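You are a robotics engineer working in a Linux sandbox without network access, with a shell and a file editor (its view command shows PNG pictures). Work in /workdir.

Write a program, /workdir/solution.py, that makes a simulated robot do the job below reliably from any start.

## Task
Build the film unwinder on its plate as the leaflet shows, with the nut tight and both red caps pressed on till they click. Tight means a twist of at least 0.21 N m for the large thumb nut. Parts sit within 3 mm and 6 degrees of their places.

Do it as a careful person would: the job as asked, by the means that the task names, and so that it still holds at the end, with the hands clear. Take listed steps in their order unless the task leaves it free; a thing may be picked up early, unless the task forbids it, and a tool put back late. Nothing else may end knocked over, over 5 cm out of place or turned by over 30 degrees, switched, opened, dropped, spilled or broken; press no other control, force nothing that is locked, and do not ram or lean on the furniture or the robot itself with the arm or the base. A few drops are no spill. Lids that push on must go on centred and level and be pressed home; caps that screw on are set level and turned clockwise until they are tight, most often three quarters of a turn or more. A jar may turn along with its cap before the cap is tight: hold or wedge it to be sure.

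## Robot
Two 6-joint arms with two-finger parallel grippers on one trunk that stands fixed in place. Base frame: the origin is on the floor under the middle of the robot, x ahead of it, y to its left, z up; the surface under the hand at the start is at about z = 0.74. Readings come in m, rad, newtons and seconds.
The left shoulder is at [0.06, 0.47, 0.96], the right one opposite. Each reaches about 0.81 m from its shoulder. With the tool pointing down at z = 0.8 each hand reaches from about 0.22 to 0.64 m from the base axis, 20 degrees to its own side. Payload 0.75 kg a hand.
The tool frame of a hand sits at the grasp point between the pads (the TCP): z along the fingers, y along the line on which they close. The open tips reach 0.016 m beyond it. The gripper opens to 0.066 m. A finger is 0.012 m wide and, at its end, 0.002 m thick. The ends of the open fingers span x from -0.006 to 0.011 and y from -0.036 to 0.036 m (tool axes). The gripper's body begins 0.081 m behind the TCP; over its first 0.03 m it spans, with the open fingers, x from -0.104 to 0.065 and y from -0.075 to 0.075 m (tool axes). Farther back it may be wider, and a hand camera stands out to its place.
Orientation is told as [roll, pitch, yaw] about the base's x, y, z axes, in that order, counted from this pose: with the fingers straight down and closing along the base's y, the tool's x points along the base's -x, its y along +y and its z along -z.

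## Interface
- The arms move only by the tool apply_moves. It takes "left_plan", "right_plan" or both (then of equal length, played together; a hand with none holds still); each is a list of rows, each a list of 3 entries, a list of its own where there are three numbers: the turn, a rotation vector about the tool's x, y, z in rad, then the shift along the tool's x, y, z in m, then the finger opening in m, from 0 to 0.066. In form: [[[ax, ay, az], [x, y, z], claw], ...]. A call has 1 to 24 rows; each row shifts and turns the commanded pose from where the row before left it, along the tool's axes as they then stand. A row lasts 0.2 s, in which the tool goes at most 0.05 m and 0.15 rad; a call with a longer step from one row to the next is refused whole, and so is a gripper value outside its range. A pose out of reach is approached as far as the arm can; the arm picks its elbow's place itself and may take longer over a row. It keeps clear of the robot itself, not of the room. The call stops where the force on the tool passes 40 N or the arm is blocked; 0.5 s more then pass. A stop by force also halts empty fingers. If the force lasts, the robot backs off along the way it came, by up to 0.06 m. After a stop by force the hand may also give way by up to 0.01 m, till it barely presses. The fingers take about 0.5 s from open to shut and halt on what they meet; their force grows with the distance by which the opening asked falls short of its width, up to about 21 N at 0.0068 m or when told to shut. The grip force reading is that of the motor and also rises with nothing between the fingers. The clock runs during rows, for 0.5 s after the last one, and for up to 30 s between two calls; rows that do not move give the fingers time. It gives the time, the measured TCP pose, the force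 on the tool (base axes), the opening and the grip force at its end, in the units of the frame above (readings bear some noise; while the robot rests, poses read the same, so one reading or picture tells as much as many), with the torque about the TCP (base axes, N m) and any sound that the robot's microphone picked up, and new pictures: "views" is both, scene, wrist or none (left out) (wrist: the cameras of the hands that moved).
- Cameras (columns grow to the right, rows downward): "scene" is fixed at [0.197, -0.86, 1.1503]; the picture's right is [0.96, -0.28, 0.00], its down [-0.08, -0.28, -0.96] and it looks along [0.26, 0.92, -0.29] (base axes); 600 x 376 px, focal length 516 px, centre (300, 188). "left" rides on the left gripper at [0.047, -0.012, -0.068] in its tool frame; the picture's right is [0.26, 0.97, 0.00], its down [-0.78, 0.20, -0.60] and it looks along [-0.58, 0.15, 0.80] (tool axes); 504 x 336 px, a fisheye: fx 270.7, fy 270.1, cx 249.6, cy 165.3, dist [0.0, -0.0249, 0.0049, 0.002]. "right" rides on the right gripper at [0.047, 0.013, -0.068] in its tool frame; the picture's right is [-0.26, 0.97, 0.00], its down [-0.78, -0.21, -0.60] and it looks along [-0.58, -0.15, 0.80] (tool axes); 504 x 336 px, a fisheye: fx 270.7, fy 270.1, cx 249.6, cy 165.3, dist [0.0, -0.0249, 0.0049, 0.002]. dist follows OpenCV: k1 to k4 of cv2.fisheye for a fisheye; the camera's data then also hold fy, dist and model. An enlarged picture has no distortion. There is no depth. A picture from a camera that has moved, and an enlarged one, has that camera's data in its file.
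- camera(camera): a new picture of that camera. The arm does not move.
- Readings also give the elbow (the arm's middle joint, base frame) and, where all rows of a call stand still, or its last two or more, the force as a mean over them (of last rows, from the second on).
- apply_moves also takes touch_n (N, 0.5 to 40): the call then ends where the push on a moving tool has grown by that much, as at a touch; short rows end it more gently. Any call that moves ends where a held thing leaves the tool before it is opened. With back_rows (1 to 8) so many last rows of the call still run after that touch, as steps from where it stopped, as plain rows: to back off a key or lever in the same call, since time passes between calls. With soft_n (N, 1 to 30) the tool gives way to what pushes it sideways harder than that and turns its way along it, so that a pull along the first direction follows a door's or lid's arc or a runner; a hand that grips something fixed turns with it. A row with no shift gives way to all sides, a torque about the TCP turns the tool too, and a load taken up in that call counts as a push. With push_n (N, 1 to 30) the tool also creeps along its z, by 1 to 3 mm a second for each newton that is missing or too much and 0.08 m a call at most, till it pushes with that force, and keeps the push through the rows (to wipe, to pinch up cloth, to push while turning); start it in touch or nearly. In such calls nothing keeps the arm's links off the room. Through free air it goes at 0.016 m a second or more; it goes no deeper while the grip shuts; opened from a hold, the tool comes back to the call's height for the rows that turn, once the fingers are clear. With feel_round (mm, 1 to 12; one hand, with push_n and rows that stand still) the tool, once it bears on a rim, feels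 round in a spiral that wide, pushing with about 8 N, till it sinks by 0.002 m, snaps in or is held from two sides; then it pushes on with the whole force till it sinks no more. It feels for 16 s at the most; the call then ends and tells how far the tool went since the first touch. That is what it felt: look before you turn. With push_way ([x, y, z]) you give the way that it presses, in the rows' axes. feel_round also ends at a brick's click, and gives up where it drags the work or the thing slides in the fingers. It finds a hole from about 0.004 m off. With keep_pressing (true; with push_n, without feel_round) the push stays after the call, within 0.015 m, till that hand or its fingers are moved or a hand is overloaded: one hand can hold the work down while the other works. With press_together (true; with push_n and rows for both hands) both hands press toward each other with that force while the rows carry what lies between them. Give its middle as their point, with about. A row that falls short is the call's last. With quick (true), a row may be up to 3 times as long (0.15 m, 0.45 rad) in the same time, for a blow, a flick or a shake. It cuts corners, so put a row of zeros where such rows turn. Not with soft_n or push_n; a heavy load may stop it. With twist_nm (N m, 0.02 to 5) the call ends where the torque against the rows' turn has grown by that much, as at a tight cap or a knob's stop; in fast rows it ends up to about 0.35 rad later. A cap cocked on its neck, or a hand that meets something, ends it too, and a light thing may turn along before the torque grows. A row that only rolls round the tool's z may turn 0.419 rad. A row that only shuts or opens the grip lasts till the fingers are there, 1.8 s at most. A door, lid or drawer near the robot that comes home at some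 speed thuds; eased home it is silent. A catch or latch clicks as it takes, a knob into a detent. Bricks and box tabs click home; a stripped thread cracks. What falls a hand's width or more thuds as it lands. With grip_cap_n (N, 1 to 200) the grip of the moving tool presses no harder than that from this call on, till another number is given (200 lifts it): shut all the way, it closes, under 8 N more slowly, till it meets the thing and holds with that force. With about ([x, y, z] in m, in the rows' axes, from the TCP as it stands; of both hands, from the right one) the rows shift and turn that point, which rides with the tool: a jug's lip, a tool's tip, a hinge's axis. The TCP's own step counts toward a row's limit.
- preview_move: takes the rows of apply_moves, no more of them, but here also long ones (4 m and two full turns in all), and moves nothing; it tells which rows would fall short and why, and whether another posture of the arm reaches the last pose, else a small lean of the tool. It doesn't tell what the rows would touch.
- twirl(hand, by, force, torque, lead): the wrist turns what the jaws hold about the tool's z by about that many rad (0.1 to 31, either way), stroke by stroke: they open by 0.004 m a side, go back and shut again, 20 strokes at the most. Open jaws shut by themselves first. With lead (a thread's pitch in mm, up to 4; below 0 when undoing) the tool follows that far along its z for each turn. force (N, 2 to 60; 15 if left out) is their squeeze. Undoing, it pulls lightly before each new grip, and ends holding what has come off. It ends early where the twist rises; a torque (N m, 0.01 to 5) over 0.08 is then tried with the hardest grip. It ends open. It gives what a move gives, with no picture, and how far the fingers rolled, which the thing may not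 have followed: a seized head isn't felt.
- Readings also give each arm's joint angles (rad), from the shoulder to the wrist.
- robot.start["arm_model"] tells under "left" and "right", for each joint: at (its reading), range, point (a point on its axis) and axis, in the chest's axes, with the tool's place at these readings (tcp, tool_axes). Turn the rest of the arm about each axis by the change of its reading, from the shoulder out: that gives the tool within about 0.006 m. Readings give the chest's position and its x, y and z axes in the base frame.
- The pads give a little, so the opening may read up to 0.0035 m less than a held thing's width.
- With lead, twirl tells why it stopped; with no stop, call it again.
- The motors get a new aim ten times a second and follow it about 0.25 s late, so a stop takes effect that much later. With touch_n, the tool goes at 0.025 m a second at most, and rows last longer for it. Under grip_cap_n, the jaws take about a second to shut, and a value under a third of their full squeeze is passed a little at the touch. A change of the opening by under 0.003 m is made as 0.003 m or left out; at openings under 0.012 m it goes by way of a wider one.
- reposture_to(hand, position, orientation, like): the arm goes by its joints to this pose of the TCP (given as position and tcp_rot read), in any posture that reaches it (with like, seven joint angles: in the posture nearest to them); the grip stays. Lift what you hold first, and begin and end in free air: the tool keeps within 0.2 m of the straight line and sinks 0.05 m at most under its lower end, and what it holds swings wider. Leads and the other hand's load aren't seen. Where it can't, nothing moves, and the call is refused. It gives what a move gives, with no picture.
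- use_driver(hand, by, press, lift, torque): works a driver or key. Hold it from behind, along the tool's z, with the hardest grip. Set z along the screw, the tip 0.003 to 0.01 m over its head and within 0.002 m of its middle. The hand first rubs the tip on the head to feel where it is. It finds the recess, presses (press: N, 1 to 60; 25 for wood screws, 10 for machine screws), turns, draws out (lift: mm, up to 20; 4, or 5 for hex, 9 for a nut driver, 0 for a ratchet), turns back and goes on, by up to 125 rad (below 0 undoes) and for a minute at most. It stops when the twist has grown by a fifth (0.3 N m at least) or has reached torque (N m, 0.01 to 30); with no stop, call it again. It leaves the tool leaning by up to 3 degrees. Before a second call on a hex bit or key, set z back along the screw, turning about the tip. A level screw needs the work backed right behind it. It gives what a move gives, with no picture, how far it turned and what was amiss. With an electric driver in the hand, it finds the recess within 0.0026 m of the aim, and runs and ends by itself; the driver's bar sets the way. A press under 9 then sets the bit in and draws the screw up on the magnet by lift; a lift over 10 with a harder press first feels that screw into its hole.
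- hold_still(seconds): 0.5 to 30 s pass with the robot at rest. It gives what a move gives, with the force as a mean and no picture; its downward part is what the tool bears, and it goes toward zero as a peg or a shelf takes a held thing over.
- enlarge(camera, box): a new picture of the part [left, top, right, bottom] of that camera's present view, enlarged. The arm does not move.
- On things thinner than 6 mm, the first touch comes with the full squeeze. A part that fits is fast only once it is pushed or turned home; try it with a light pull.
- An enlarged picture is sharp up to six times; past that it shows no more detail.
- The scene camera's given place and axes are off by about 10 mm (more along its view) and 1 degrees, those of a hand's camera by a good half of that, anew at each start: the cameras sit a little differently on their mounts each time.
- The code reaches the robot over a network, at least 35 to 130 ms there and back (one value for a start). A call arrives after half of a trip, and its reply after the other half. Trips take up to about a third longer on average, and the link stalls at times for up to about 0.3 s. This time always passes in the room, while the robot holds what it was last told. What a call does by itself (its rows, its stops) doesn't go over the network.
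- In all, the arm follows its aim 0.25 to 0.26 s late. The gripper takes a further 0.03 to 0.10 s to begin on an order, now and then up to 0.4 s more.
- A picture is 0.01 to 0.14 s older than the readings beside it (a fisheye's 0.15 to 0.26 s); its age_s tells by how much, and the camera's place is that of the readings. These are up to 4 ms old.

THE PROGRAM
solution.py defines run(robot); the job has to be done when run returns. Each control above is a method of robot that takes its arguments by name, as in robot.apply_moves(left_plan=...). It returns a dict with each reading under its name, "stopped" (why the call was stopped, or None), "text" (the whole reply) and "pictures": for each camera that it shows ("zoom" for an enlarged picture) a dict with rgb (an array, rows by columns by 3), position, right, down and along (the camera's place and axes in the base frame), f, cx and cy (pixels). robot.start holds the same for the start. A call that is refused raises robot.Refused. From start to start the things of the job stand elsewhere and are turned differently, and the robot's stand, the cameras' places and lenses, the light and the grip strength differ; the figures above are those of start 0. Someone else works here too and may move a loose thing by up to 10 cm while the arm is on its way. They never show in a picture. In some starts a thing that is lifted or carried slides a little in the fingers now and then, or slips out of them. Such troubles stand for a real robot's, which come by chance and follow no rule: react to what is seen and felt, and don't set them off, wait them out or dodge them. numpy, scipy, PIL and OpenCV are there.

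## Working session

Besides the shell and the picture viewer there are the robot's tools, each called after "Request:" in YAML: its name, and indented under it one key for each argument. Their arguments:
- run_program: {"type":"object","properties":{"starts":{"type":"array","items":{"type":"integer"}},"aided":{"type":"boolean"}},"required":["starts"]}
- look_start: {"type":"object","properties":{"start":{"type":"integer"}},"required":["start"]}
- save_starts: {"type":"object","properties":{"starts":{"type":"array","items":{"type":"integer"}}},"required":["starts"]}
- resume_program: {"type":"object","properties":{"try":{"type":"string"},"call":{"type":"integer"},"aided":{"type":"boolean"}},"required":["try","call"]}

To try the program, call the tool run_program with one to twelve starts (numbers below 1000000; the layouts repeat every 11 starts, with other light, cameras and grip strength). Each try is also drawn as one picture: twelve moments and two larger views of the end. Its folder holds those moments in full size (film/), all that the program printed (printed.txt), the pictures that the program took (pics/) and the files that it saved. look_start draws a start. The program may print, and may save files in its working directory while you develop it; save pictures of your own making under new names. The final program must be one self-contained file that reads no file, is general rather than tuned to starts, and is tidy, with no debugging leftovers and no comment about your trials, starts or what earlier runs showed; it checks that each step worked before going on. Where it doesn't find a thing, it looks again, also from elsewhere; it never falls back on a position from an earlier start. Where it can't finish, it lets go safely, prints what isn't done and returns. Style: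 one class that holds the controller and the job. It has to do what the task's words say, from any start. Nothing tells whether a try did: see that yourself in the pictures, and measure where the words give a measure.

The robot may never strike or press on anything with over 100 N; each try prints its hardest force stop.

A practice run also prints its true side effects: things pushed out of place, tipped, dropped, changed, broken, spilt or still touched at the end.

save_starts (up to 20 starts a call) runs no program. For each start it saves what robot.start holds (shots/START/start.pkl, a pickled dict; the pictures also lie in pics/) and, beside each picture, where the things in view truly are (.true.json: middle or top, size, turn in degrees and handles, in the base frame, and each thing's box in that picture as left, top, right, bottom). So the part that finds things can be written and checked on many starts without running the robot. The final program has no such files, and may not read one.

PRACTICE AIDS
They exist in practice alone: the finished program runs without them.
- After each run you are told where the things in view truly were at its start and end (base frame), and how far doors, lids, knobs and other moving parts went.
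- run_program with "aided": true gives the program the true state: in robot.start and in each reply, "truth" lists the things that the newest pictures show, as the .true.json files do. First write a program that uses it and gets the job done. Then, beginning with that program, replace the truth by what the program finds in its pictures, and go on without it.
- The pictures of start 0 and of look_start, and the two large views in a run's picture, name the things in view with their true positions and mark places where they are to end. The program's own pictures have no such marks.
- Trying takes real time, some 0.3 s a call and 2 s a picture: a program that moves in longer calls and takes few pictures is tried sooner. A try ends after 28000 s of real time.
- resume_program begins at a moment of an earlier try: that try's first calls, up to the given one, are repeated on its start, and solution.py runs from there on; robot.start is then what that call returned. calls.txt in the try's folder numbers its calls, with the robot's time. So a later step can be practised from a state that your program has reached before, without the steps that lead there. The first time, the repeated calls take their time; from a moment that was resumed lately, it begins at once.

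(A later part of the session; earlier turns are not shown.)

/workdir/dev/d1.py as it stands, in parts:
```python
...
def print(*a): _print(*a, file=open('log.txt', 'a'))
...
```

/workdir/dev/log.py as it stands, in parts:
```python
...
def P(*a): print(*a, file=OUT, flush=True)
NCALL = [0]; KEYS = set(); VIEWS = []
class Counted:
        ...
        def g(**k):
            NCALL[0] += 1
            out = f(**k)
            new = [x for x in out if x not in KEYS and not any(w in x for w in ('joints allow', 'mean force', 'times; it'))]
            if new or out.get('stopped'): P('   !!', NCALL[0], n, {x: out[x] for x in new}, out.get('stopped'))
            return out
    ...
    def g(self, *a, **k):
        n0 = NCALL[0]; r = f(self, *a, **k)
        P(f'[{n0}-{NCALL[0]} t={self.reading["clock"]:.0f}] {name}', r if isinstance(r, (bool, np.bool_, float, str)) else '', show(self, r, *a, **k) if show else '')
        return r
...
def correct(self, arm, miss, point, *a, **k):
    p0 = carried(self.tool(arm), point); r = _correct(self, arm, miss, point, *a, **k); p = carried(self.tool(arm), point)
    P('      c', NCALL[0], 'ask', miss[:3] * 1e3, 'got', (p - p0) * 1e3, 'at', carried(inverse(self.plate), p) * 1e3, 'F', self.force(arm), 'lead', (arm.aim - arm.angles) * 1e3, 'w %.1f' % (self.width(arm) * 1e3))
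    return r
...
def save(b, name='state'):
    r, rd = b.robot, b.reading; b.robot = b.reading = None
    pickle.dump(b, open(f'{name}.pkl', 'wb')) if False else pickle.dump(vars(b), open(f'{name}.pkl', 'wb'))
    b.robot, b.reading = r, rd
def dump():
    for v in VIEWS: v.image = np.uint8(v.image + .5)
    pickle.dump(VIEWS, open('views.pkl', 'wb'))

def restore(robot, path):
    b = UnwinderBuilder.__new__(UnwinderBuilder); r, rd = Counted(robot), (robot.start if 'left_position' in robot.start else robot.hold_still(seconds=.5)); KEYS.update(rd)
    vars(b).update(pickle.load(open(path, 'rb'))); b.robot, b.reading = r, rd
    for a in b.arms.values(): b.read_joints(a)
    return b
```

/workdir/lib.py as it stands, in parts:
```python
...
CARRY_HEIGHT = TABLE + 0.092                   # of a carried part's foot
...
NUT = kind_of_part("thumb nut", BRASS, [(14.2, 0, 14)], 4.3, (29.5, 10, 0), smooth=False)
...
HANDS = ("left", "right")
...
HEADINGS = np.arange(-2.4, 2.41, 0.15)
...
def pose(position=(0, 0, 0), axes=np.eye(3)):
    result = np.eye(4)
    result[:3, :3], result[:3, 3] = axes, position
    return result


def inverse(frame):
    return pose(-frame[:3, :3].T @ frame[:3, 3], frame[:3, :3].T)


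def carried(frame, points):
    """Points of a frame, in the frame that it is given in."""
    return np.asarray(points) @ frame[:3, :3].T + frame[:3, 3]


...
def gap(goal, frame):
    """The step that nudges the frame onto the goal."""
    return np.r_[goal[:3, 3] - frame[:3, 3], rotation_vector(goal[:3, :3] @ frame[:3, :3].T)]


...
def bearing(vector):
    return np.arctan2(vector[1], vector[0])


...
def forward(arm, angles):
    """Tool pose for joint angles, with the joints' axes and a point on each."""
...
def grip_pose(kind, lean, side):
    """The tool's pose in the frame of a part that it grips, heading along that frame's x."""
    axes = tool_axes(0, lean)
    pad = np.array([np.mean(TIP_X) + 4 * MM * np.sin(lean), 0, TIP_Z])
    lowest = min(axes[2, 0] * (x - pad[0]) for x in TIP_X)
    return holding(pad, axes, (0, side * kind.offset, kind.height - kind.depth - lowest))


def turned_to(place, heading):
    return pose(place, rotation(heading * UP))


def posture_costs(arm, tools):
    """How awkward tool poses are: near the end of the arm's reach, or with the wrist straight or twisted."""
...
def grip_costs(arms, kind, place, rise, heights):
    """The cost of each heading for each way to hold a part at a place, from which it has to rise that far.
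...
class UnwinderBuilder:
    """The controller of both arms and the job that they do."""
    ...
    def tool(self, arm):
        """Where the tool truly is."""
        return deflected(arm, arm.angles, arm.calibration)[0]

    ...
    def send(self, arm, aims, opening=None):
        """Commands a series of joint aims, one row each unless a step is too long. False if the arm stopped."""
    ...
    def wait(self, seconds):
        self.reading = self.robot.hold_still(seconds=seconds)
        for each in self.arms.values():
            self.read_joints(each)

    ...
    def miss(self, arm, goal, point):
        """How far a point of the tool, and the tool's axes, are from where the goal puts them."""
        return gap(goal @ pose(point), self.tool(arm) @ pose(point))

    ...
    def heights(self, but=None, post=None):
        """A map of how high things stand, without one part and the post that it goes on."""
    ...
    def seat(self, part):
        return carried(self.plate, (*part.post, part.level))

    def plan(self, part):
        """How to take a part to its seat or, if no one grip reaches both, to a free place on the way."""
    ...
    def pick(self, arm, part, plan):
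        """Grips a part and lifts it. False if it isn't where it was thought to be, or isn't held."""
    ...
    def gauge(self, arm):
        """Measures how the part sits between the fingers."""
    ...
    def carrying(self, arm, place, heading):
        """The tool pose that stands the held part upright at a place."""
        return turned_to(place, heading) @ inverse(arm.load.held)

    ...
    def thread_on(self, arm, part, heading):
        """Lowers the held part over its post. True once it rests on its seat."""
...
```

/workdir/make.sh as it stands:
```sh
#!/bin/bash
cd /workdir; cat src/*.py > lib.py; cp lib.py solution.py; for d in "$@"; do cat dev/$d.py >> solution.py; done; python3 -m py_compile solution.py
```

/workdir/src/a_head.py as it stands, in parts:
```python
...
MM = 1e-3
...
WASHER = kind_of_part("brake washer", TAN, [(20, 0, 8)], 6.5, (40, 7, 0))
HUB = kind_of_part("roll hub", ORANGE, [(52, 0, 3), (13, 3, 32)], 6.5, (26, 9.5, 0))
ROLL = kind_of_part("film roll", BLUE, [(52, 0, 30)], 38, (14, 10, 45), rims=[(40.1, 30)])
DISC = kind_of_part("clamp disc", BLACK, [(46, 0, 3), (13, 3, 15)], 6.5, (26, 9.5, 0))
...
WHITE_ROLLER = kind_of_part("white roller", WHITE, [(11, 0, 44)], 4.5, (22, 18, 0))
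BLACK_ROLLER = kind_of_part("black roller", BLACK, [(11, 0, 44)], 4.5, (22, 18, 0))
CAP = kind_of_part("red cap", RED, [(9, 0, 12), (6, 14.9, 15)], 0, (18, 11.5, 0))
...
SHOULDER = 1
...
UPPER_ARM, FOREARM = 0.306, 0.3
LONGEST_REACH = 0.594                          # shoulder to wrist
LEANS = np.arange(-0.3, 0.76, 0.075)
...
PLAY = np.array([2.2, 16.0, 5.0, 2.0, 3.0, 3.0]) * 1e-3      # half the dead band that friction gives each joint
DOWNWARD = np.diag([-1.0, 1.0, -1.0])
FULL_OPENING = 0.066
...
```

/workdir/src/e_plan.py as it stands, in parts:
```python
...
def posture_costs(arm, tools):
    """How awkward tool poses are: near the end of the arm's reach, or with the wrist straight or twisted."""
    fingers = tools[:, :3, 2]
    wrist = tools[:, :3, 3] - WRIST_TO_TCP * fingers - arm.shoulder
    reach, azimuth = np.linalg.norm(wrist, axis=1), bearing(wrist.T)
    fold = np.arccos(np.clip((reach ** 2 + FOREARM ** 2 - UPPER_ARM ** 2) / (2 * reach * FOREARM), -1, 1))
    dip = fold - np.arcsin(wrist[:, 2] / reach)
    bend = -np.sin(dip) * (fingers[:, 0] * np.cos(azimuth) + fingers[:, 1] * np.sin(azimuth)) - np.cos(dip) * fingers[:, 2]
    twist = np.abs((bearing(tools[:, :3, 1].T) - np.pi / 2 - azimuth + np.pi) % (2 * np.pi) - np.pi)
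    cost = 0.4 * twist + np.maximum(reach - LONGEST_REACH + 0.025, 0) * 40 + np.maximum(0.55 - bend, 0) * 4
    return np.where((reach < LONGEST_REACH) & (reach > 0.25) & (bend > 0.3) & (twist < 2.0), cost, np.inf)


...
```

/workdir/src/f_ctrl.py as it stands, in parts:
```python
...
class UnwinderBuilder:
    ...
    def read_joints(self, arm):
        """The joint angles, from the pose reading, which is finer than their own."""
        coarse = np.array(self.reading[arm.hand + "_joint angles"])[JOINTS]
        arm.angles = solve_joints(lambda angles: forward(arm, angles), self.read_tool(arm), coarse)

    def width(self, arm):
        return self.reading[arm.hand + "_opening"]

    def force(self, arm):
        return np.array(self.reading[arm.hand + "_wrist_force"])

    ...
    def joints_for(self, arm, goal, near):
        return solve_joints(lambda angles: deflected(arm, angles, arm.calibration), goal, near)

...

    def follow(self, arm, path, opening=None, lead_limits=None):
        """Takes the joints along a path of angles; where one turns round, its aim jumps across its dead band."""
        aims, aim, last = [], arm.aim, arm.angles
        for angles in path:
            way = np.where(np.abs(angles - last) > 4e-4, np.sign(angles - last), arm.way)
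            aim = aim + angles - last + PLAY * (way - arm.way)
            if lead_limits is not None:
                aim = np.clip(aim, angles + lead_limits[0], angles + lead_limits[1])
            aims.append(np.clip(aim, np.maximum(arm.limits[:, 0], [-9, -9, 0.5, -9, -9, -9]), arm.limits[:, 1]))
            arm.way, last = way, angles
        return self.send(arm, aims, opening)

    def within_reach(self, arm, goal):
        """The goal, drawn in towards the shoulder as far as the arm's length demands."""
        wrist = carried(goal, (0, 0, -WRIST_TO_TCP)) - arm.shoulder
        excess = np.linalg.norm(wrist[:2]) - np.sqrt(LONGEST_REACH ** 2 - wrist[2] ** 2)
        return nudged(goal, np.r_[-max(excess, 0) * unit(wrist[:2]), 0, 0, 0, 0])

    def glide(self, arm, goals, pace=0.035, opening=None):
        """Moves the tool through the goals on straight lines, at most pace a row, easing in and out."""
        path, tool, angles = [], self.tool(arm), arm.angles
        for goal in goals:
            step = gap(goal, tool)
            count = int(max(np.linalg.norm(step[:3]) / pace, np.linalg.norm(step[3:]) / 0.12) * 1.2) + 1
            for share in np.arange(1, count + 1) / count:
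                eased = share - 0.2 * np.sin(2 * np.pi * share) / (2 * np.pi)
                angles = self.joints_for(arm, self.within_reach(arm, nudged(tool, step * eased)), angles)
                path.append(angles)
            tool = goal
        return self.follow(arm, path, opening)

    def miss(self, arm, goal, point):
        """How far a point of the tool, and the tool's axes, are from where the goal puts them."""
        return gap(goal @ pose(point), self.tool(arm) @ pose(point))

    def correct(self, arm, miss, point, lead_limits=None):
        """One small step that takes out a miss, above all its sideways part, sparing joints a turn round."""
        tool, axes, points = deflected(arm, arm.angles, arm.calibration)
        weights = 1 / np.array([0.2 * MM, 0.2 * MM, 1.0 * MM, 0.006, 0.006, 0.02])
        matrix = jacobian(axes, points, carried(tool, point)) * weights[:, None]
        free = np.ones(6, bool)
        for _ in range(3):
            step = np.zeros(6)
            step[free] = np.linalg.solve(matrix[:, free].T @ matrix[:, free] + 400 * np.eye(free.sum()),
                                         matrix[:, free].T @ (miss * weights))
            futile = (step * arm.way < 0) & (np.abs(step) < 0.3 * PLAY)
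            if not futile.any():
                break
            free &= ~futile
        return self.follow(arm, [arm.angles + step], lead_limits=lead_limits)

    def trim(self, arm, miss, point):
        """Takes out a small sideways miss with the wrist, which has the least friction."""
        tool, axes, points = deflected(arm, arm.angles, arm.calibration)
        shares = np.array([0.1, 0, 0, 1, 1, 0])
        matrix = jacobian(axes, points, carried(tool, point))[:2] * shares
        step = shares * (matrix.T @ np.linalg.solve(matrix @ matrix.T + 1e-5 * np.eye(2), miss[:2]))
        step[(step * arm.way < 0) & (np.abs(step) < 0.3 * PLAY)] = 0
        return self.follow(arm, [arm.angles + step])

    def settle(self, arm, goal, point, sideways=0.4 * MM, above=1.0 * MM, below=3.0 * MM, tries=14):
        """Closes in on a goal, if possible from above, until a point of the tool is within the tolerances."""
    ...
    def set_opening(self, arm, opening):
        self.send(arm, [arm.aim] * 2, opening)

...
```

```bash
cd /workdir && cut -c1-220 runs/014_start3/log.txt | sed -n '12,75p'
```

```text
      c 11 ask [ 0.1 -0.4 -6. ] got [-0.1 -1.3 -6.1] at [ 113.4 -112.5   11.3] F [2.4 2.3 3.2] lead [-1.3 12.3 -1.9 -2.5 -2.1  2.8] w 45.8
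      c 12 ask [ 0.1  0.3 -6. ] got [-1.2 -0.4 -8.4] at [ 112.1 -112.9    2.9] F [-3.4 -2.3  3.1] lead [-1.7  9.6 -4.  -1.2 -3.2  2.8] w 45.8
      c 13 ask [ 0.9  0.6 -2.9] got [ 2.4  1.3 -1.9] at [ 114.5 -111.6    1. ] F [-11.4  -5.6   3. ] lead [-1.8  7.6 -7.2 -0.2 -4.3 -5.2] w 45.8
      c 14 ask [-0.5 -0.2 -2. ] got [ 0.4  1.  -1.2] at [ 114.9 -110.6   -0.2] F [-3.3 -2.2  2.6] lead [-2.1  7.5  4.5 -3.   0.1 -2.1] w 45.8
      c 15 ask [-0.8 -0.8 -2. ] got [-0.5 -0.7 -1.9] at [ 114.3 -111.2   -2.1] F [ 0.5 -0.1  2.5] lead [-2.3  6.5  7.1 -6.8 -1.6 -3.2] w 45.8
      c 16 ask [-0.5 -0.4 -0.8] got [-0.2 -0.3 -0.5] at [ 114.1 -111.5   -2.6] F [2.1 2.  3.2] lead [-1.8  5.7  9.9 -8.9 -4.2 -2. ] w 45.8
[9-16 t=274] lower True [-0.5 -0.4 -0.3 -1.8 -0.6  0.9]
[16-16 t=274] settle True [-0.5 -0.4 -0.3 -1.8 -0.6  0.9]
[0-18 t=277] pick True width 28.5
      c 20 ask [  3.8   2.6 -29.3] got [ -0.9  -0.8 -48.2] at [-5.7 30.9 64.9] F [-4.6 -4.1  1.1] lead [-4.  -4.9 17.1  5.2 -8.2 -5.4] w 28.5
      c 21 ask [4.6 3.2 8.1] got [-1.4 -1.4 -0.1] at [-7.  29.5 64.8] F [-2.4 -1.9  5.5] lead [-3.6  5.3 21.5  2.3 -1.4 -5. ] w 28.5
      c 22 ask [5.7 4.4 8.1] got [-2.8 -3.3 -4.3] at [-9.8 26.1 60.5] F [3.4 3.6 8.8] lead [-1.8 13.8 19.3 -5.2 -0.6 -3. ] w 28.5
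      c 23 ask [ 7.9  7.  11.6] got [-0.2 -0.1 -0.1] at [-10.1  26.   60.4] F [-6.6 -5.4  8.8] lead [ 4.2 21.4 24.4 -9.3  0.2 -0.7] w 28.5
      c 24 ask [ 8.1  7.1 11.6] got [ 0.1 -0.  -0.8] at [-10.   26.   59.7] F [12.4  8.2 17.2] lead [  4.6  15.6  52.7  -9.2 -14.2  -0.8] w 28.5
      c 25 ask [ 8.1  7.2 12.2] got [-0.2 -0.2 -0.2] at [-10.2  25.8  59.5] F [-1.3 -2.8 16.2] lead [  5.2  23.1  44.9 -10.1 -19.1   0.8] w 28.5
      c 26 ask [ 8.2  7.3 12.4] got [ 0.1  0.1 -0.3] at [-10.1  25.9  59.2] F [-10.   -9.1  15.7] lead [  5.8  26.1  47.7 -10.8 -21.6   1.7] w 28.5
      c 27 ask [ 8.1  7.2 12.6] got [ 0.2 -0.  -0.1] at [-10.   25.9  59.1] F [ 9.9  6.7 21.3] lead [  5.8  35.6  37.   -9.6 -15.6   2. ] w 28.5
      c 28 ask [ 8.   7.3 12.7] got [0.1 0.1 0. ] at [-9.9 25.9 59.1] F [-11.3 -11.   19.2] lead [  6.   34.6  50.5  -4.8 -16.5  -2.7] w 28.5
      c 29 ask [ 8.   7.2 12.7] got [ 0.3  0.2 -0.1] at [-9.6 26.2 59. ] F [ 4.6  0.4 25.4] lead [  6.2  36.8  52.7  -4.1 -23.7 -10.4] w 28.5
      c 30 ask [ 7.7  7.  12.8] got [ 0.1 -0.1 -0.1] at [-9.5 26.1 58.9] F [11.1  5.3 28.1] lead [  7.3  41.5  48.2  -5.3 -21.6  -9.8] w 28.5
      c 31 ask [ 7.6  7.1 12.9] got [ 0.  -0.1 -0.2] at [-9.5 26.  58.7] F [12.6  6.5 29.3] lead [ 8.3 59.8 17.3 -9.9 -1.3 -0.6] w 28.5
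      c 32 ask [ 7.6  7.2 13.1] got [-0.2 -0.3  0. ] at [-9.7 25.7 58.7] F [-8.6 -9.  22.1] lead [  9.4  72.1   9.3 -10.6  16.6  10.7] w 28.5
      c 33 ask [ 7.8  7.4 13.1] got [ 0.  -0.5  0.1] at [-9.7 25.2 58.7] F [-6.3 -8.5 23. ] lead [ 10.6  54.5  64.5  -9.6 -12.1   3.3] w 28.5
[19-33 t=293] settle False [  9.7   9.8  16.3  39.3 -44.8  19. ]
    plate right share 0.72 n 71 moved [  1.    1.8   0.6  11.8 -11.9   2.2]
    fit thumb nut share 1.00 n 70 moved [ -0.7   1.4   0.9 189.2  66.9  -0.2] tilt [ 114.9 -145.7]
[35-37 t=295] gauge True 
   !! 38 apply_moves {'stops so far': '1, the hardest at 40 N', 'stopped in row 2 (right hand)': 'the force on the tool passed its limit at 40 N (the readings are from after the stop); the commanded pose is now the measu
      c 38 ask [8.8 7.8 8.6] got [-0.7 -1.   5. ] at [-11.6  24.2  64.3] F [-12.4 -10.7   0.1] lead [0. 0. 0. 0. 0. 0.] w 28.5
   !! 39 apply_moves {'stops so far': '2, the hardest at 40 N', 'stopped in row 2 (right hand)': 'the force on the tool passed its limit at 40 N (the readings are from after the stop); the commanded pose is now the measu
      c 39 ask [9.3 8.5 4.6] got [-14.1 -16.7 -20.9] at [-25.6   7.4  43.3] F [-13.7 -12.   -0.1] lead [0. 0. 0. 0. 0. 0.] w 28.3
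   !! 40 apply_moves {'stops so far': '2, the hardest at 40 N'} None
      c 40 ask [20.6 21.9 21.3] got [-9.6 -8.6 -1.9] at [-35.2  -1.2  41.4] F [ 4.   4.4 21.9] lead [  9.4  52.6  49.6 -14.2   4.4   5.5] w 28.5
   !! 41 apply_moves {'stops so far': '2, the hardest at 40 N'} None
      c 41 ask [28.3 28.8 22.8] got [-3.8 -3.2 -0.6] at [-39.   -4.4  40.9] F [-3.8 -4.8 18.8] lead [ 8.5 60.2 32.  -7.3 20.5  9.2] w 28.5
   !! 42 apply_moves {'stops so far': '2, the hardest at 40 N'} None
      c 42 ask [31.4 31.4 23.3] got [-5.4 -4.1 -0.5] at [-44.3  -8.5  40.3] F [ 6.3  4.5 20.2] lead [  9.9  53.6  38.2 -12.2   8.1   6. ] w 28.5
   !! 43 apply_moves {'stops so far': '2, the hardest at 40 N'} None
      c 43 ask [35.7 34.6 23.8] got [-1.5 -0.3 -1.9] at [-45.8  -8.8  38.5] F [18.  17.4 23.3] lead [  9.3  54.1  30.  -14.7  12.9   3.8] w 28.5
   !! 44 apply_moves {'stops so far': '2, the hardest at 40 N'} None
      c 44 ask [36.8 34.8 25.2] got [-0.2 -0.1  0. ] at [-46.   -8.9  38.5] F [ 7.8  6.5 21.9] lead [  8.9  56.7  25.1 -17.6  18.2  -0.7] w 28.5
   !! 45 apply_moves {'stops so far': '2, the hardest at 40 N'} None
      c 45 ask [37.  34.9 25.2] got [ 0.3 -0.1 -0.1] at [-45.7  -9.1  38.4] F [19.9 19.1 23.9] lead [  7.9  55.9  26.7 -17.5  21.6   1.4] w 28.5
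   !! 46 apply_moves {'stops so far': '2, the hardest at 40 N'} None
      c 46 ask [36.7 35.  25.3] got [-0.  -0.3  0. ] at [-45.7  -9.4  38.4] F [18.6 17.7 21. ] lead [  2.5  52.9  32.4 -12.8  20.2   3.2] w 28.5
   !! 47 apply_moves {'stops so far': '2, the hardest at 40 N'} None
      c 47 ask [36.8 35.3 25.3] got [ 0.1  0.  -0. ] at [-45.6  -9.4  38.4] F [21.3 21.4 20.9] lead [  1.8  54.9  28.4 -13.   24.8   5.1] w 28.5
   !! 48 apply_moves {'stops so far': '2, the hardest at 40 N'} None
      c 48 ask [36.7 35.3 25.3] got [-0.1 -0.2  0.2] at [-45.7  -9.6  38.6] F [ 3.4  2.9 18.1] lead [  1.1  54.4  29.8 -12.8  25.   -0.9] w 28.5
   !! 49 apply_moves {'stops so far': '2, the hardest at 40 N'} None
      c 49 ask [36.8 35.5 25.1] got [ 0.1 -0.2 -0. ] at [-45.7  -9.7  38.6] F [22.8 22.2 22. ] lead [  0.6  64.4  10.5 -12.2  39.4   3.2] w 28.5
   !! 50 apply_moves {'stops so far': '2, the hardest at 40 N'} None
      c 50 ask [36.7 35.6 25.1] got [ 0.1 -0.2  0.1] at [-45.6 -10.   38.7] F [ 8.8 10.  16.7] lead [  0.7  60.8  17.7 -12.4  40.1   3. ] w 28.5
   !! 51 apply_moves {'stops so far': '2, the hardest at 40 N'} None
      c 51 ask [36.7 35.8 25. ] got [ 0.1 -0.1 -0.1] at [-45.4 -10.1  38.6] F [-1.2  0.6 13.4] lead [  0.8  52.5  33.6 -11.9  33.4   9. ] w 28.5
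[37-51 t=308] settle False [  45.7   44.8   31.4  152.1 -155.4   33.5]
[51-51 t=308] lower True [  45.7   44.8   13.4  152.1 -155.4   33.5]
[51-51 t=308] lower True [  45.7   44.8   13.4  152.1 -155.4   33.5]
[18-51 t=308] thread_on True 
   !! 52 apply_moves {'stops so far': '3, the hardest at 46 N', 'stopped in row 5 (right hand)': 'the force on the tool passed its limit at 46 N (the readings are from after the stop); the commanded pose is now the measu
    turn 52 [-47.   -5.9  38.3] h 1.85 F [6.6 5.  7.3] M [ -2. -28.  -6.] lead [0. 0. 0. 0. 0. 0.] w 28.3
   !! 53 apply_moves {'stops so far': '4, the hardest at 46 N', 'stopped in row 3 (right hand)': 'the force on the tool passed its limit at 40 N (the readings are from after the stop); the commanded pose is now the measu
    turn 53 [-47.2  -4.9  39. ] h 1.77 F [5.6 5.3 4.2] M [  6. -12. -13.] lead [0. 0. 0. 0. 0. 0.] w 28.3
   !! 54 apply_moves {'stops so far': '5, the hardest at 46 N', 'stopped in row 9 (right hand)': 'the arm was blocked (hand on something outside); the commanded pose is now the measured one'} stopped in row 9 (right hand
```

View /workdir/runs/014_start3/film.png

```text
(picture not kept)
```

```bash
cd /workdir
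cat >> dev/log.py <<'E'
_glide = UnwinderBuilder.glide
def glide(self, arm, goals, *a, **k):
    w0 = arm.way.copy(); l0 = arm.aim - arm.angles; r = _glide(self, arm, goals, *a, **k)
    P('      g', NCALL[0], arm.hand[0], 'miss', self.miss(arm, goals[-1], (0, 0, 0)) * 1e3, 'way', w0.astype(int), arm.way.astype(int), 'lead', l0 * 1e3, (arm.aim - arm.angles) * 1e3, 'q3 %.2f' % arm.angles[2])
    return r
UnwinderBuilder.glide = glide
E
cat > dev/j3.py <<'E'
def run(robot):
    b = restore(robot, '/workdir/runs/012_start3/after262.pkl')
    try:
        part = b.parts[4]; plan = b.plan(part); arm = b.arms[plan.hand]; P(arm.calibration * 1e3)
        if not b.pick(arm, part, plan): return
        b.glide(arm, [b.carrying(arm, np.r_[b.seat(part)[:2], CARRY_HEIGHT + .03], 1.55)]); P(arm.aim * 1e3, arm.angles * 1e3)
        b.wait(1); P(arm.angles * 1e3)
        for i in range(14):
            aim = arm.aim + np.array([0, .015, -.035, 0, .02, 0]); b.send(arm, [aim]); t, a, p = forward(arm, arm.angles)
            P(aim * 1e3, arm.angles * 1e3, np.linalg.norm(p[4] - arm.shoulder) * 1e3, t[:3, 3] * 1e3)
    except Exception: P(traceback.format_exc())
E
./make.sh log j3
```

```text
(no output)
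```

Request:
resume_program:
  try: "012_start3"
  call: 262

```text
start 3: the program ran to its end; ended at 277 s after 18 calls; force stops 0; side effects: none; picture: runs/015_start3/film.png
truly, at the start (base frame, m): brake washer middle [0.608, -0.057, 0.744], turned 115.0 degrees; roll hub middle [0.324, -0.199, 0.756], turned -88.0 degrees; guard film roll middle [0.321, 0.086, 0.755], turned -180.0 degrees; clamp disc middle [0.291, -0.048, 0.747], turned 150.0 degrees; black guide roller middle [0.466, -0.212, 0.762], turned -1.0 degrees; white guide roller middle [0.606, -0.289, 0.762], turned 0.0 degrees; large thumb nut middle [0.592, -0.167, 0.747], turned -163.0 degrees; red end cap middle [0.55, 0.15, 0.747], turned 108.0 degrees; red end cap middle [0.507, 0.143, 0.747], turned 77.0 degrees; yellow lead middle [0.326, 0.229, 0.743]; yellow plug middle [0.451, 0.207, 0.746], turned 90.0 degrees; yellow plug middle [0.451, 0.251, 0.746], turned 90.0 degrees; red tape gun middle [0.409, -0.371, 0.769], turned 10.0 degrees; blue lead middle [0.326, 0.317, 0.743]; blue plug middle [0.451, 0.295, 0.746], turned 90.0 degrees; blue plug middle [0.451, 0.339, 0.746], turned 90.0 degrees
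truly, at the end (base frame, m): roll hub middle [0.48, -0.019, 0.772], turned -154.0 degrees; guard film roll middle [0.48, -0.019, 0.774], turned 161.0 degrees; clamp disc middle [0.48, -0.02, 0.796], turned 132.0 degrees; black guide roller middle [0.466, -0.212, 0.762], turned -1.0 degrees; white guide roller middle [0.606, -0.289, 0.762], turned 0.0 degrees; large thumb nut middle [0.591, -0.168, 0.747], turned 171.0 degrees; red end cap middle [0.55, 0.15, 0.747], turned 108.0 degrees; red end cap middle [0.507, 0.143, 0.747], turned 77.0 degrees; unwinder leaflet middle [0.76, -0.117, 0.873], turned -92.0 degrees; red tape gun middle [0.409, -0.371, 0.769], turned 10.0 degrees; blue lead middle [0.326, 0.317, 0.743]; red lead middle [0.326, 0.405, 0.743]; yellow lead middle [0.326, 0.229, 0.743]; blue plug middle [0.451, 0.339, 0.746], turned 90.0 degrees; red plug middle [0.451, 0.383, 0.746], turned 90.0 degrees; blue plug middle [0.451, 0.295, 0.746], turned 90.0 degrees
```

```bash
cd /workdir && grep -v '^      c' runs/015_start3/log.txt | cut -c1-260
```

```text
[0-0 t=260] plan  ('thumb nut', {'hand': 'right', 'lean': np.float64(0.3), 'side': 0, 'cost': np.float64(0.67), 'taking': np.float64(0.45), 'leaving': np.float64(0.75), 'stop': None})
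[  0.    9.7  -4.  -52.6  23.4  85.1  -7.9   6.2  -9.2  -2.1  -0.   -0.1   0.1  -0.9   3.4   0.5   2.7]
      g 1 r miss [-0.7 -0.6  1.3 -4.5  5.  -3.3] way [-1 -1 -1 -1  1  1] [-1 -1 -1 -1  1 -1] lead [  0.1 -35.3  -9.7   3.9  -0.1  -2.5] [  0.4 -34.1 -17.    3.7  12.9  -5.1] q3 0.83
      g 2 r miss [ 1.8 -0.9  2.2 -4.9 -6.7 -2.8] way [-1 -1 -1 -1  1 -1] [-1  1 -1  1 -1 -1] lead [  0.4 -34.1 -17.    3.7  12.9  -5.1] [  0.3  -1.9 -24.2  -1.5  10.4  -0.1] q3 1.01
      g 3 r miss [ -1.8   0.2  -9.5 -11.3  11.9   1.2] way [-1  1 -1  1 -1 -1] [-1  1  1 -1 -1  1] lead [  0.3  -1.9 -24.2  -1.5  10.4  -0.1] [  3.4  17.7 -22.1 -11.2  14.7  10. ] q3 1.07
[3-5 t=265] settle True [-0.6 -1.5 -3.4  0.9  5.5  1.4]
    fit thumb nut share 0.97 n 70 moved [-2.   0.4  0.2 -1.1  2.2  0. ] tilt [2.2 1.1]
    fit thumb nut share 0.97 n 70 moved [-2.   0.4  0.2 -1.1  2.2  0. ] tilt [2.2 1.1]
[5-7 t=266] measure True 
[7-9 t=268] settle True [ 0.  -0.6 -1.2 -0.7 -2.4 -1.1]
[9-14 t=272] lower True [ 1.5 -0.2 -0.1  3.7 -4.3 -0.9]
[14-16 t=274] settle True [-0.5  0.7  1.8  5.5 -0.2 -5.9]
   !! 18 apply_moves {'stopped in row 4 (right hand)': 'the held thing left the tool; the commanded pose is now the measured one'} stopped in row 4 (right hand): the held thing left the tool; the commanded pose is now the measured one
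      g 18 r miss [ 0.1  1.8  6.4  2.2 -5.1 -0.4] way [-1  1  1  1 -1 -1] [0 0 0 0 0 0] lead [-2.9  1.8  2.4 -1.3 -4.1 -3.5] [0. 0. 0. 0. 0. 0.] q3 1.04
[0-18 t=277] pick False width 21.6
```

View /workdir/runs/015_start3/film.png

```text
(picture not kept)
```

```bash
cd /workdir && tail -14 runs/015_start3/log.txt | cut -c1-220; tail -5 runs/015_start3/calls.txt; ls runs/015_start3/film
```

```text
[5-7 t=266] measure True 
      c 8 ask [-1.9 -0.9 -7.4] got [-0.8  0.1 -4.6] at [ 115.2 -110.3   27.3] F [2.4 2.1 3.4] lead [-1.3 13.2 -4.3 -0.6  3.7 -3.1] w 45.8
      c 9 ask [-1.3 -1.  -3.7] got [-1.6 -0.6 -4.9] at [ 113.5 -110.9   22.4] F [2.5 2.2 2.4] lead [-1.5 10.5 -3.1 -3.2  3.7 -1.7] w 45.8
[7-9 t=268] settle True [ 0.  -0.6 -1.2 -0.7 -2.4 -1.1]
      c 10 ask [ 0.  -0.4 -6. ] got [-0.2 -1.4 -6. ] at [ 113.3 -112.3   16.4] F [0.2 0.2 3. ] lead [-0.3 10.5 -2.2 -6.6 -0.7  1.6] w 45.8
      c 11 ask [ 0.1  0.5 -6. ] got [ 0.   0.2 -6. ] at [ 113.4 -112.2   10.4] F [-0.7  0.7  3.2] lead [-0.3  9.5  0.1 -1.8 -4.6  0.6] w 45.8
      c 12 ask [ 0.1  0.4 -6. ] got [ 0.2  2.1 -5.5] at [ 113.6 -110.     4.9] F [2.9 0.8 3.1] lead [ 2.2 11.  -2.6 -7.5  3.3  0.6] w 45.8
      c 13 ask [-0.  -0.9 -3.8] got [-1.6 -0.7 -6. ] at [ 112.  -110.8   -1.1] F [-6.2 -2.4  3. ] lead [-4.5  7.4 -1.6 -4.5 -0.8 -1.3] w 45.8
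      c 14 ask [ 0.9 -0.5 -1.7] got [ 0.1 -0.6 -1.6] at [ 112.1 -111.4   -2.7] F [-7.7 -3.9  2.9] lead [-5.2  8.  -1.7  0.  -5.3 -7.2] w 45.8
[9-14 t=272] lower True [ 1.5 -0.2 -0.1  3.7 -4.3 -0.9]
[14-16 t=274] settle True [-0.5  0.7  1.8  5.5 -0.2 -5.9]
   !! 18 apply_moves {'stopped in row 4 (right hand)': 'the held thing left the tool; the commanded pose is now the measured one'} stopped in row 4 (right hand): the held thing left the tool; the commanded pose is now th
      g 18 r miss [ 0.1  1.8  6.4  2.2 -5.1 -0.4] way [-1  1  1  1 -1 -1] [0 0 0 0 0 0] lead [-2.9  1.8  2.4 -1.3 -4.1 -3.5] [0. 0. 0. 0. 0. 0.] q3 1.04
[0-18 t=277] pick False width 21.6
276 272.1 s apply_moves
277 272.9 s apply_moves
278 273.7 s apply_moves
279 275.4 s apply_moves
280 277.4 s apply_moves
00_259s.png
01_259s.png
02_259s.png
03_274s.png
04_274s.png
05_274s.png
06_274s.png
07_274s.png
08_274s.png
09_277s.png
10_277s.png
11_277s.png
```

```bash
cd /workdir && cat > dev/t_lead.py <<'E'
import sys; sys.path.insert(0,'/workdir')
import pickle, numpy as np, glob
from lib import *
np.set_printoptions(linewidth=200,suppress=True,precision=0)
rows=[]
for f in sorted(glob.glob('runs/009_*/log.pkl')):
  L,arms=pickle.load(open(f,'rb'))
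  for h in HANDS:
    l=[x for x in L if x[0]==h]
    if len(l)<20: continue
    A=np.array([x[2] for x in l]);Q=np.array([x[3] for x in l]);n=np.array([x[5] for x in l])[1:]
    d=np.diff(Q,axis=0);lead=(A-Q)[1:]*1e3
    o=f'{f[9:16]} {h[0]} '
    for j in range(6):
      for s in (1,-1):
        m=(n==1)&(d[:,j]*s>1.5e-3); g=(n>1)&(d[:,j]*s>.05)
        o+=f'{np.median(lead[m,j]) if m.sum()>1 else np.nan:4.0f}({np.median(lead[g,j]) if g.sum()>1 else np.nan:3.0f})'
      o+=' |'
    print(o)
    for k in range(len(d)): rows.append(np.r_[n[k],d[k],lead[k],Q[k+1]])
R=np.array(rows)
for j in range(6):
  for s in (1,-1):
    m=(R[:,0]==1)&(R[:,1+j]*s>1.5e-3); g=(R[:,0]>1)&(R[:,1+j]*s>.05)
    print(j,s,m.sum(),np.percentile(R[m,7+j],[5,25,50,75,95]),g.sum(),np.percentile(R[g,7+j],[5,25,50,75,95]))
for j in (1,2,4):
 for s in (1,-1):
  m=(R[:,0]==1)&(R[:,1+j]*s>1.5e-3)
  print(j,s,[ (a,round(np.median(R[m&(abs(R[:,15]-a)<.2),7+j]))) for a in (.7,1.1,1.5,1.9) if (m&(abs(R[:,15]-a)<.2)).sum()>2])
E
python3 dev/t_lead.py 2>&1 | grep -v Warn
```

```text
start13 l  nan(nan) nan( -3) |  18( 10) nan(-17) | nan(  3) -10(  5) |   1( -1)  -5( -6) |  -1( -2)  -2( -8) |  -0(  7)   3( -1) |
start13 r  nan(  1)  -2( -5) |   5(  7) -29(-27) |  -3(  2)  -2(  2) |  12( 15)   6(  6) |  -0( -2)   1( -4) |  -7( -0)  -4(-10) |
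start15 l  nan(  1) nan( -5) |  14( 11) nan( -2) | nan(  3)  -1( 14) |   7(  3)   4( -2) |   3( -5) nan(-13) | nan(  8) nan( -9) |
start15 r -499(  0)-511(-18) | 319( 33) 268(-13) | 299(  8) 309(587) |-228(  6)-264(-92) |-465(-543)-388( -5) | 125( -1)  71( -5) |
start16 l  nan(  1) nan( -3) |   9(  6) nan(-13) |   2(  5)  -0(  2) |  -2(  0)  -6( -4) |  -5( -2)  -2( -6) |   5(  5)  -1( -7) |
start16 r    1( -0)  -3( -3) |   6(  8) nan( -3) |   8(  8)  -3(  5) |   2( -3)  -9( -8) |   1( -1)  -3( -6) |  -3( 10)  -1( -4) |
start17 r  nan(  1)  -3( -4) |   8(  9) nan(-11) |   6(  6)   1(  6) |   6( 12)   2(  4) |  -6( -8)  -9( -4) |  -3(  4)  -2(-10) |
start18 l    3(  3)  -1( -2) |   7(  4) -37( -8) |   9(  8)  -0(  1) |   4(  7)  -0(  1) |  -4( -3)  -6( -7) |   1(  6)  -3( -6) |
start18 r    3(  3) nan( -1) |  15( 10) -32(  1) |   0(  2)   0( -0) |  -5( -1)  -9(-12) |   3( -1)  -4( -8) |   1(  8)   2( -4) |
start19 l  nan(  2)  -2( -3) |   6(  8) nan( -4) |   7(  1)   1( 10) |  -6( -3)  -7( -9) |  -5(  3)  -6( -4) |   0(  8)   2( -5) |
start19 r    2(  2)  -1( -4) |   4(  5) -44(-20) |  11( 10)  10(  7) |  -1(  4)  -3( -9) | -10( -7) -10(-11) |   1( 13)  -0( -8) |
start20 l    2(  2)  -3( -3) |   6(  4) -33( -2) |   6( 12)  -1( 13) |  -4(  1)  -6( -6) |  -1(-12)  -5( -9) |   1(  8)   0( -5) |
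start20 r    2(  2)  -3( -2) |  11( 11) nan( -5) |   8(  6)   4(  7) |   1(  1)  -2( -3) |   1( -8)  -6( -7) |   1(  5)  -0( -6) |
start21 l    2(  2)  -1( -3) |   8(  5) nan( -5) |  14( 10)   2( 18) |   1(  0)   1( -4) |   3(-11)  -4(-12) |  -1( 10)  -2( -8) |
start21 r    5(  3) nan( -4) |   9(  8) nan(-20) |   7( 10)  -0(  3) |   8(  3)  -0( -1) |  -2( -9)  -7( -8) |  -2(  3)  -2( -9) |
0 1 53 [-721. -494.    1.    3.    6.] 64 [-2.  0.  2.  3.  6.]
0 -1 62 [-729.  -31.   -3.   -2.   -0.] 67 [-17.  -5.  -4.  -2.   1.]
1 1 138 [  1.   5.  10.  14. 323.] 79 [-32.   4.   7.  12.  51.]
1 -1 44 [-45. -35.   3. 267. 338.] 82 [-39. -27.  -6.  12.  19.]
2 1 136 [ -6.   2.   8.  27. 556.] 84 [-2.  4.  7. 11. 20.]
2 -1 143 [-10.  -3.   1.  11. 370.] 76 [-19.  -3.   7.  16. 619.]
3 1 163 [-386.   -7.   -0.    5.   12.] 45 [-10.  -2.   2.   7.  13.]
3 -1 132 [-267.  -10.   -4.    1.    7.] 33 [-112.   -7.   -4.    1.    8.]
4 1 160 [-482.  -11.   -4.    2.    7.] 77 [-551.  -12.   -4.    2.   11.]
4 -1 189 [-464.  -11.   -6.   -2.    4.] 86 [-19. -11.  -7.  -3.   7.]
5 1 132 [ -7.  -2.   1.   5. 178.] 38 [-3.  3.  7.  9. 18.]
5 -1 134 [-8. -3. -1.  3. 93.] 54 [-14.  -9.  -7.  -4.   0.]
1 1 [(0.7, 3), (1.1, 10), (1.5, 9), (1.9, 11)]
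1 -1 [(0.7, -30), (1.1, 224), (1.5, -21), (1.9, 251)]
2 1 [(0.7, 8), (1.1, 9), (1.5, 8), (1.9, 10)]
2 -1 [(0.7, 10), (1.1, 1), (1.5, -2), (1.9, -1)]
4 1 [(0.7, -10), (1.1, -4), (1.5, 0), (1.9, -1)]
4 -1 [(0.7, -7), (1.1, -7), (1.5, -5), (1.9, -6)]
```

```bash
cd /workdir && head -1 runs/014_start3/log.txt; python3 - <<'E'
import pickle,numpy as np
from lib import *
np.set_printoptions(linewidth=200,suppress=True,precision=3)
b=UnwinderBuilder.__new__(UnwinderBuilder); vars(b).update(pickle.load(open('runs/012_start3/after262.pkl','rb')))
p=b.plan(b.parts[4]); print(p, b.seat(b.parts[4]))
V=pickle.load(open('runs/014_start3/views.pkl','rb'))
for v in V[:4]: t,a,pp=forward(v.arm,v.angles); print(v.call,v.angles,np.linalg.norm(pp[4]-v.arm.shoulder),np.linalg.norm(carried(t,(0,0,-.2))-pp[4]), bearing(v.tool[:3,1])-np.pi/2)
E
```

```text
[0-0 t=260] plan  ('thumb nut', {'hand': 'right', 'lean': np.float64(0.3), 'side': 0, 'cost': np.float64(0.67), 'taking': np.float64(0.45), 'leaving': np.float64(0.75), 'stop': None})
namespace(hand='right', lean=np.float64(0.3000000000000001), side=0, cost=np.float64(0.6703529056312233), taking=np.float64(0.4499999999999984), leaving=np.float64(0.7499999999999982), headings=array([-0.3 , -0.15, -0.  ,  0.15,  0.3 ,  0.45,  0.6 ,  0.75,  0.9 ,  1.05,  1.2 ,  1.35,  1.5 ,  1.65,  1.8 ,  1.95]), stop=None) [ 0.482 -0.027  0.805]
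6 [ 0.508  0.894  1.066  0.026  0.859 -0.012] 0.5494102906821078 0.00030274954896394174 0.4483604272974926
35 [ 0.707  1.159  0.424  0.349  1.55  -1.501] 0.6019013741756939 0.00029737128807709424 -4.154413993438556
37 [ 0.707  1.158  0.425  0.349  1.551 -1.501] 0.6018865338298519 0.00029737108209934983 -4.154395535872841
66 [ 0.852  1.13   0.533  0.197  1.553 -1.386] 0.5972831990402782 0.0002976535591444211 -4.131221732280711
```

```bash
cd /workdir && python3 - <<'E'
import pickle,numpy as np
from lib import *
np.set_printoptions(linewidth=250,suppress=True,precision=2)
b=UnwinderBuilder.__new__(UnwinderBuilder); vars(b).update(pickle.load(open('runs/012_start3/after262.pkl','rb')))
part=b.parts[4]; arm=b.arms['right']; print(arm.shoulder)
tools=np.array([turned_to(b.seat(part),h) for h in HEADINGS])@grip_pose(NUT,.3,0)
print(posture_costs(arm,tools)); print(np.linalg.norm(tools[:,:3,3]-.2*tools[:,:3,2]-arm.shoulder,axis=1)*1e3)
c=grip_costs([arm],NUT,b.seat(part),.017,b.heights(part,part.post)); 
for k,v in c.items():
  if abs(k[1]-.3)<.01: print(v)
E
```

```text
[ 0.06 -0.47  0.96]
[ inf  inf  inf  inf  inf  inf  inf  inf  inf  inf  inf  inf  inf  inf 1.31 0.92 0.56 0.29 0.23 0.16 0.09 0.03 0.04 0.11 0.17 0.24 0.3  0.63 1.   1.39  inf  inf  inf]
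[674.65 674.6  673.31 670.8  667.13 662.34 656.54 649.81 642.3  634.13 625.48 616.52 607.44 598.44 589.75 581.56 574.09 567.54 562.09 557.89 555.08 553.73 553.88 555.53 558.63 563.09 568.78 575.53 583.16 591.47 600.24 609.27 618.34]
[ inf  inf  inf  inf  inf  inf  inf  inf  inf  inf  inf  inf  inf  inf 1.64 1.25 0.89 0.56 0.48 0.41 0.34 0.28 0.29 0.36 0.42 0.49 0.62 0.96 1.32 1.72  inf  inf  inf]
```

```bash
cd /workdir && python3 - <<'E'
p='/workdir/dev/log.py'; s=open(p).read()
s=s.replace("    for a in b.arms.values(): b.read_joints(a)\n","    for a in b.arms.values(): b.read_joints(a)\n    K = {k.name: k for k in (WASHER, HUB, ROLL, DISC, NUT, WHITE_ROLLER, BLACK_ROLLER, CAP)}\n    for p in b.parts: p.kind = K[p.kind.name]\n")
open(p,'w').write(s)
p='/workdir/src/f_ctrl.py'; s=open(p).read()
a=s.index("    def follow("); e=s.index("    def within_reach(")
s=s[:a]+'''    def follow(self, arm, path, opening=None, afresh=False):
        """Takes the joints along a path of angles. Each aim leads its joint to the edge of the dead band.

        A lead that has built up is kept while its joint keeps its way, unless the path starts afresh.
        """
        aims, lead, last = [], arm.aim - arm.angles, arm.angles
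        if afresh:
            lead = np.clip(lead, *USUAL_LEADS)
        for angles in path:
            way = np.where(np.abs(angles - last) > 4e-4, np.sign(angles - last), arm.way)
            lead = lead + PLAY * (way - arm.way)
            if way[SHOULDER]:
                edge = SHOULDER_LEADS[int(way[SHOULDER] > 0)]
                lead[SHOULDER] = edge if afresh else way[SHOULDER] * max(way[SHOULDER] * lead[SHOULDER], 0.8 * abs(edge))
            aims.append(np.clip(angles + np.clip(lead, *LARGEST_LEADS), *arm.limits.T))
            arm.way, last = way, angles
        return self.send(arm, aims, opening)

'''+s[e:]
s=s.replace("return self.follow(arm, path, opening)","return self.follow(arm, path, opening, True)")
s=s.replace("return gap(goal @ pose(point), self.tool(arm) @ pose(point))","return gap(self.within_reach(arm, goal) @ pose(point), self.tool(arm) @ pose(point))")
s=s.replace("def correct(self, arm, miss, point, lead_limits=None):","def correct(self, arm, miss, point):").replace("[arm.angles + step], lead_limits=lead_limits)","[arm.angles + step])")
s=s.replace("futile = (step * arm.way < 0) & (np.abs(step) < 0.3 * PLAY)","futile = (step * arm.way < 0) & (np.abs(step) < LEAST_TURN_ROUND)")
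s=s.replace("step[(step * arm.way < 0) & (np.abs(step) < 0.3 * PLAY)] = 0","step[(step * arm.way < 0) & (np.abs(step) < LEAST_TURN_ROUND)] = 0")
open(p,'w').write(s)
p='/workdir/src/a_head.py'; s=open(p).read()
a=s.index("PLAY = "); e=s.index("DOWNWARD =")
s=s[:a]+'''# Friction gives each joint a dead band: the shoulder's by its edges going up and down, the others by half its width.
SHOULDER_LEADS = (-0.034, 0.007)
PLAY = np.array([2.2, 0, 4.0, 2.0, 2.5, 2.5]) * 1e-3
LEAST_TURN_ROUND = np.array([0.7, 5, 1.5, 0.6, 0.9, 0.9]) * 1e-3
USUAL_LEADS = np.array([(-4, -40, -6, -10, -12, -8), (4, 12, 14, 10, 6, 8)]) * 1e-3
LARGEST_LEADS = np.array([(-30, -70, -60, -80, -80, -200), (30, 80, 60, 80, 80, 200)]) * 1e-3
'''+s[e:]
s=s.replace("LONGEST_REACH = 0.594 ","LONGEST_REACH = 0.596 ")
open(p,'w').write(s)
p='/workdir/src/e_plan.py'; s=open(p).read()
s=s.replace("np.where((reach < LONGEST_REACH) &","np.where((reach < LONGEST_REACH - 4 * MM) &")
open(p,'w').write(s)
E
cat > dev/j2.py <<'E'
def run(robot):
    b = restore(robot, '/workdir/runs/012_start3/after262.pkl')
    try:
        part = b.parts[4]; plan = b.plan(part); arm = b.arms[plan.hand]
        for i in range(3):
            if b.pick(arm, part, plan): break
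            arm.load = None
        else: return
        hi, lo = plan.headings[-1], plan.headings[0]; P(hi, lo)
        b.thread_on(arm, part, hi)
        save(b, f'after{NCALL[0]}')
        def rec(tag):
            f = b.tool(arm) @ part.held
            P('   ', tag, NCALL[0], carried(inverse(b.plate), f[:3, 3]) * 1e3, 'h %.2f' % bearing(f[:3, 0]), 'F', b.force(arm), 'M', np.array(b.reading[arm.hand + '_moment']) * 100, 'lead', (arm.aim - arm.angles) * 1e3, 'w %.1f' % (b.width(arm) * 1e3))
        for k in range(5):
            z = (b.tool(arm) @ part.held)[2, 3]; place = np.r_[b.seat(part)[:2], z]
            for h in np.linspace(hi, lo, 7)[1:]:
                place[2] = (b.tool(arm) @ part.held)[2, 3] - .0002
                if not b.follow(arm, [b.joints_for(arm, b.carrying(arm, place, h), arm.angles)]): return
                rec('turn')
                if abs(b.reading[arm.hand + '_moment'][2]) > .35: break
            b.set_opening(arm, .042); rec('open')
            b.glide(arm, [b.carrying(arm, place, h) for h in np.linspace(lo, hi, 6)[1:]]); b.settle(arm, b.carrying(arm, place, hi), part.held[:3, 3], .0015, .002, .002, 5); rec('back')
            b.gauge(arm); rec('seen')
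            b.set_opening(arm, .02); rec('shut')
    except Exception: P(traceback.format_exc())
    finally: dump()
E
./make.sh log j2
```

```text
(no output)
```

Request:
resume_program:
  try: "012_start3"
  call: 262

```text
start 3: the program ran to its end; ended at 386 s after 120 calls; force stops 0; side effects: uw disc is still touched; uw nut is still touched; picture: runs/016_start3/film.png
truly, at the start (base frame, m): brake washer middle [0.608, -0.057, 0.744], turned 115.0 degrees; roll hub middle [0.324, -0.199, 0.756], turned -88.0 degrees; guard film roll middle [0.321, 0.086, 0.755], turned -180.0 degrees; clamp disc middle [0.291, -0.048, 0.747], turned 150.0 degrees; black guide roller middle [0.466, -0.212, 0.762], turned -1.0 degrees; white guide roller middle [0.606, -0.289, 0.762], turned 0.0 degrees; large thumb nut middle [0.592, -0.167, 0.747], turned -163.0 degrees; red end cap middle [0.55, 0.15, 0.747], turned 108.0 degrees; red end cap middle [0.507, 0.143, 0.747], turned 77.0 degrees; yellow lead middle [0.326, 0.229, 0.743]; yellow plug middle [0.451, 0.207, 0.746], turned 90.0 degrees; yellow plug middle [0.451, 0.251, 0.746], turned 90.0 degrees; red tape gun middle [0.409, -0.371, 0.769], turned 10.0 degrees; blue lead middle [0.326, 0.317, 0.743]; blue plug middle [0.451, 0.295, 0.746], turned 90.0 degrees; blue plug middle [0.451, 0.339, 0.746], turned 90.0 degrees
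truly, at the end (base frame, m): roll hub middle [0.48, -0.02, 0.772], turned -95.0 degrees; guard film roll middle [0.48, -0.021, 0.774], turned -140.0 degrees; clamp disc middle [0.479, -0.02, 0.796], turned -165.0 degrees; black guide roller middle [0.466, -0.212, 0.762], turned -1.0 degrees; large thumb nut middle [0.48, -0.02, 0.817], turned 21.0 degrees; red end cap middle [0.55, 0.15, 0.747], turned 108.0 degrees; red end cap middle [0.507, 0.143, 0.747], turned 77.0 degrees; yellow plug middle [0.451, 0.207, 0.746], turned 90.0 degrees; blue lead middle [0.326, 0.317, 0.743]; red lead middle [0.326, 0.405, 0.743]; yellow plug middle [0.451, 0.251, 0.746], turned 90.0 degrees; unwinder leaflet middle [0.76, -0.117, 0.873], turned -92.0 degrees; yellow lead middle [0.326, 0.229, 0.743]; blue plug middle [0.451, 0.339, 0.746], turned 90.0 degrees; red plug middle [0.451, 0.383, 0.746], turned 90.0 degrees; blue plug middle [0.451, 0.295, 0.746], turned 90.0 degrees
```

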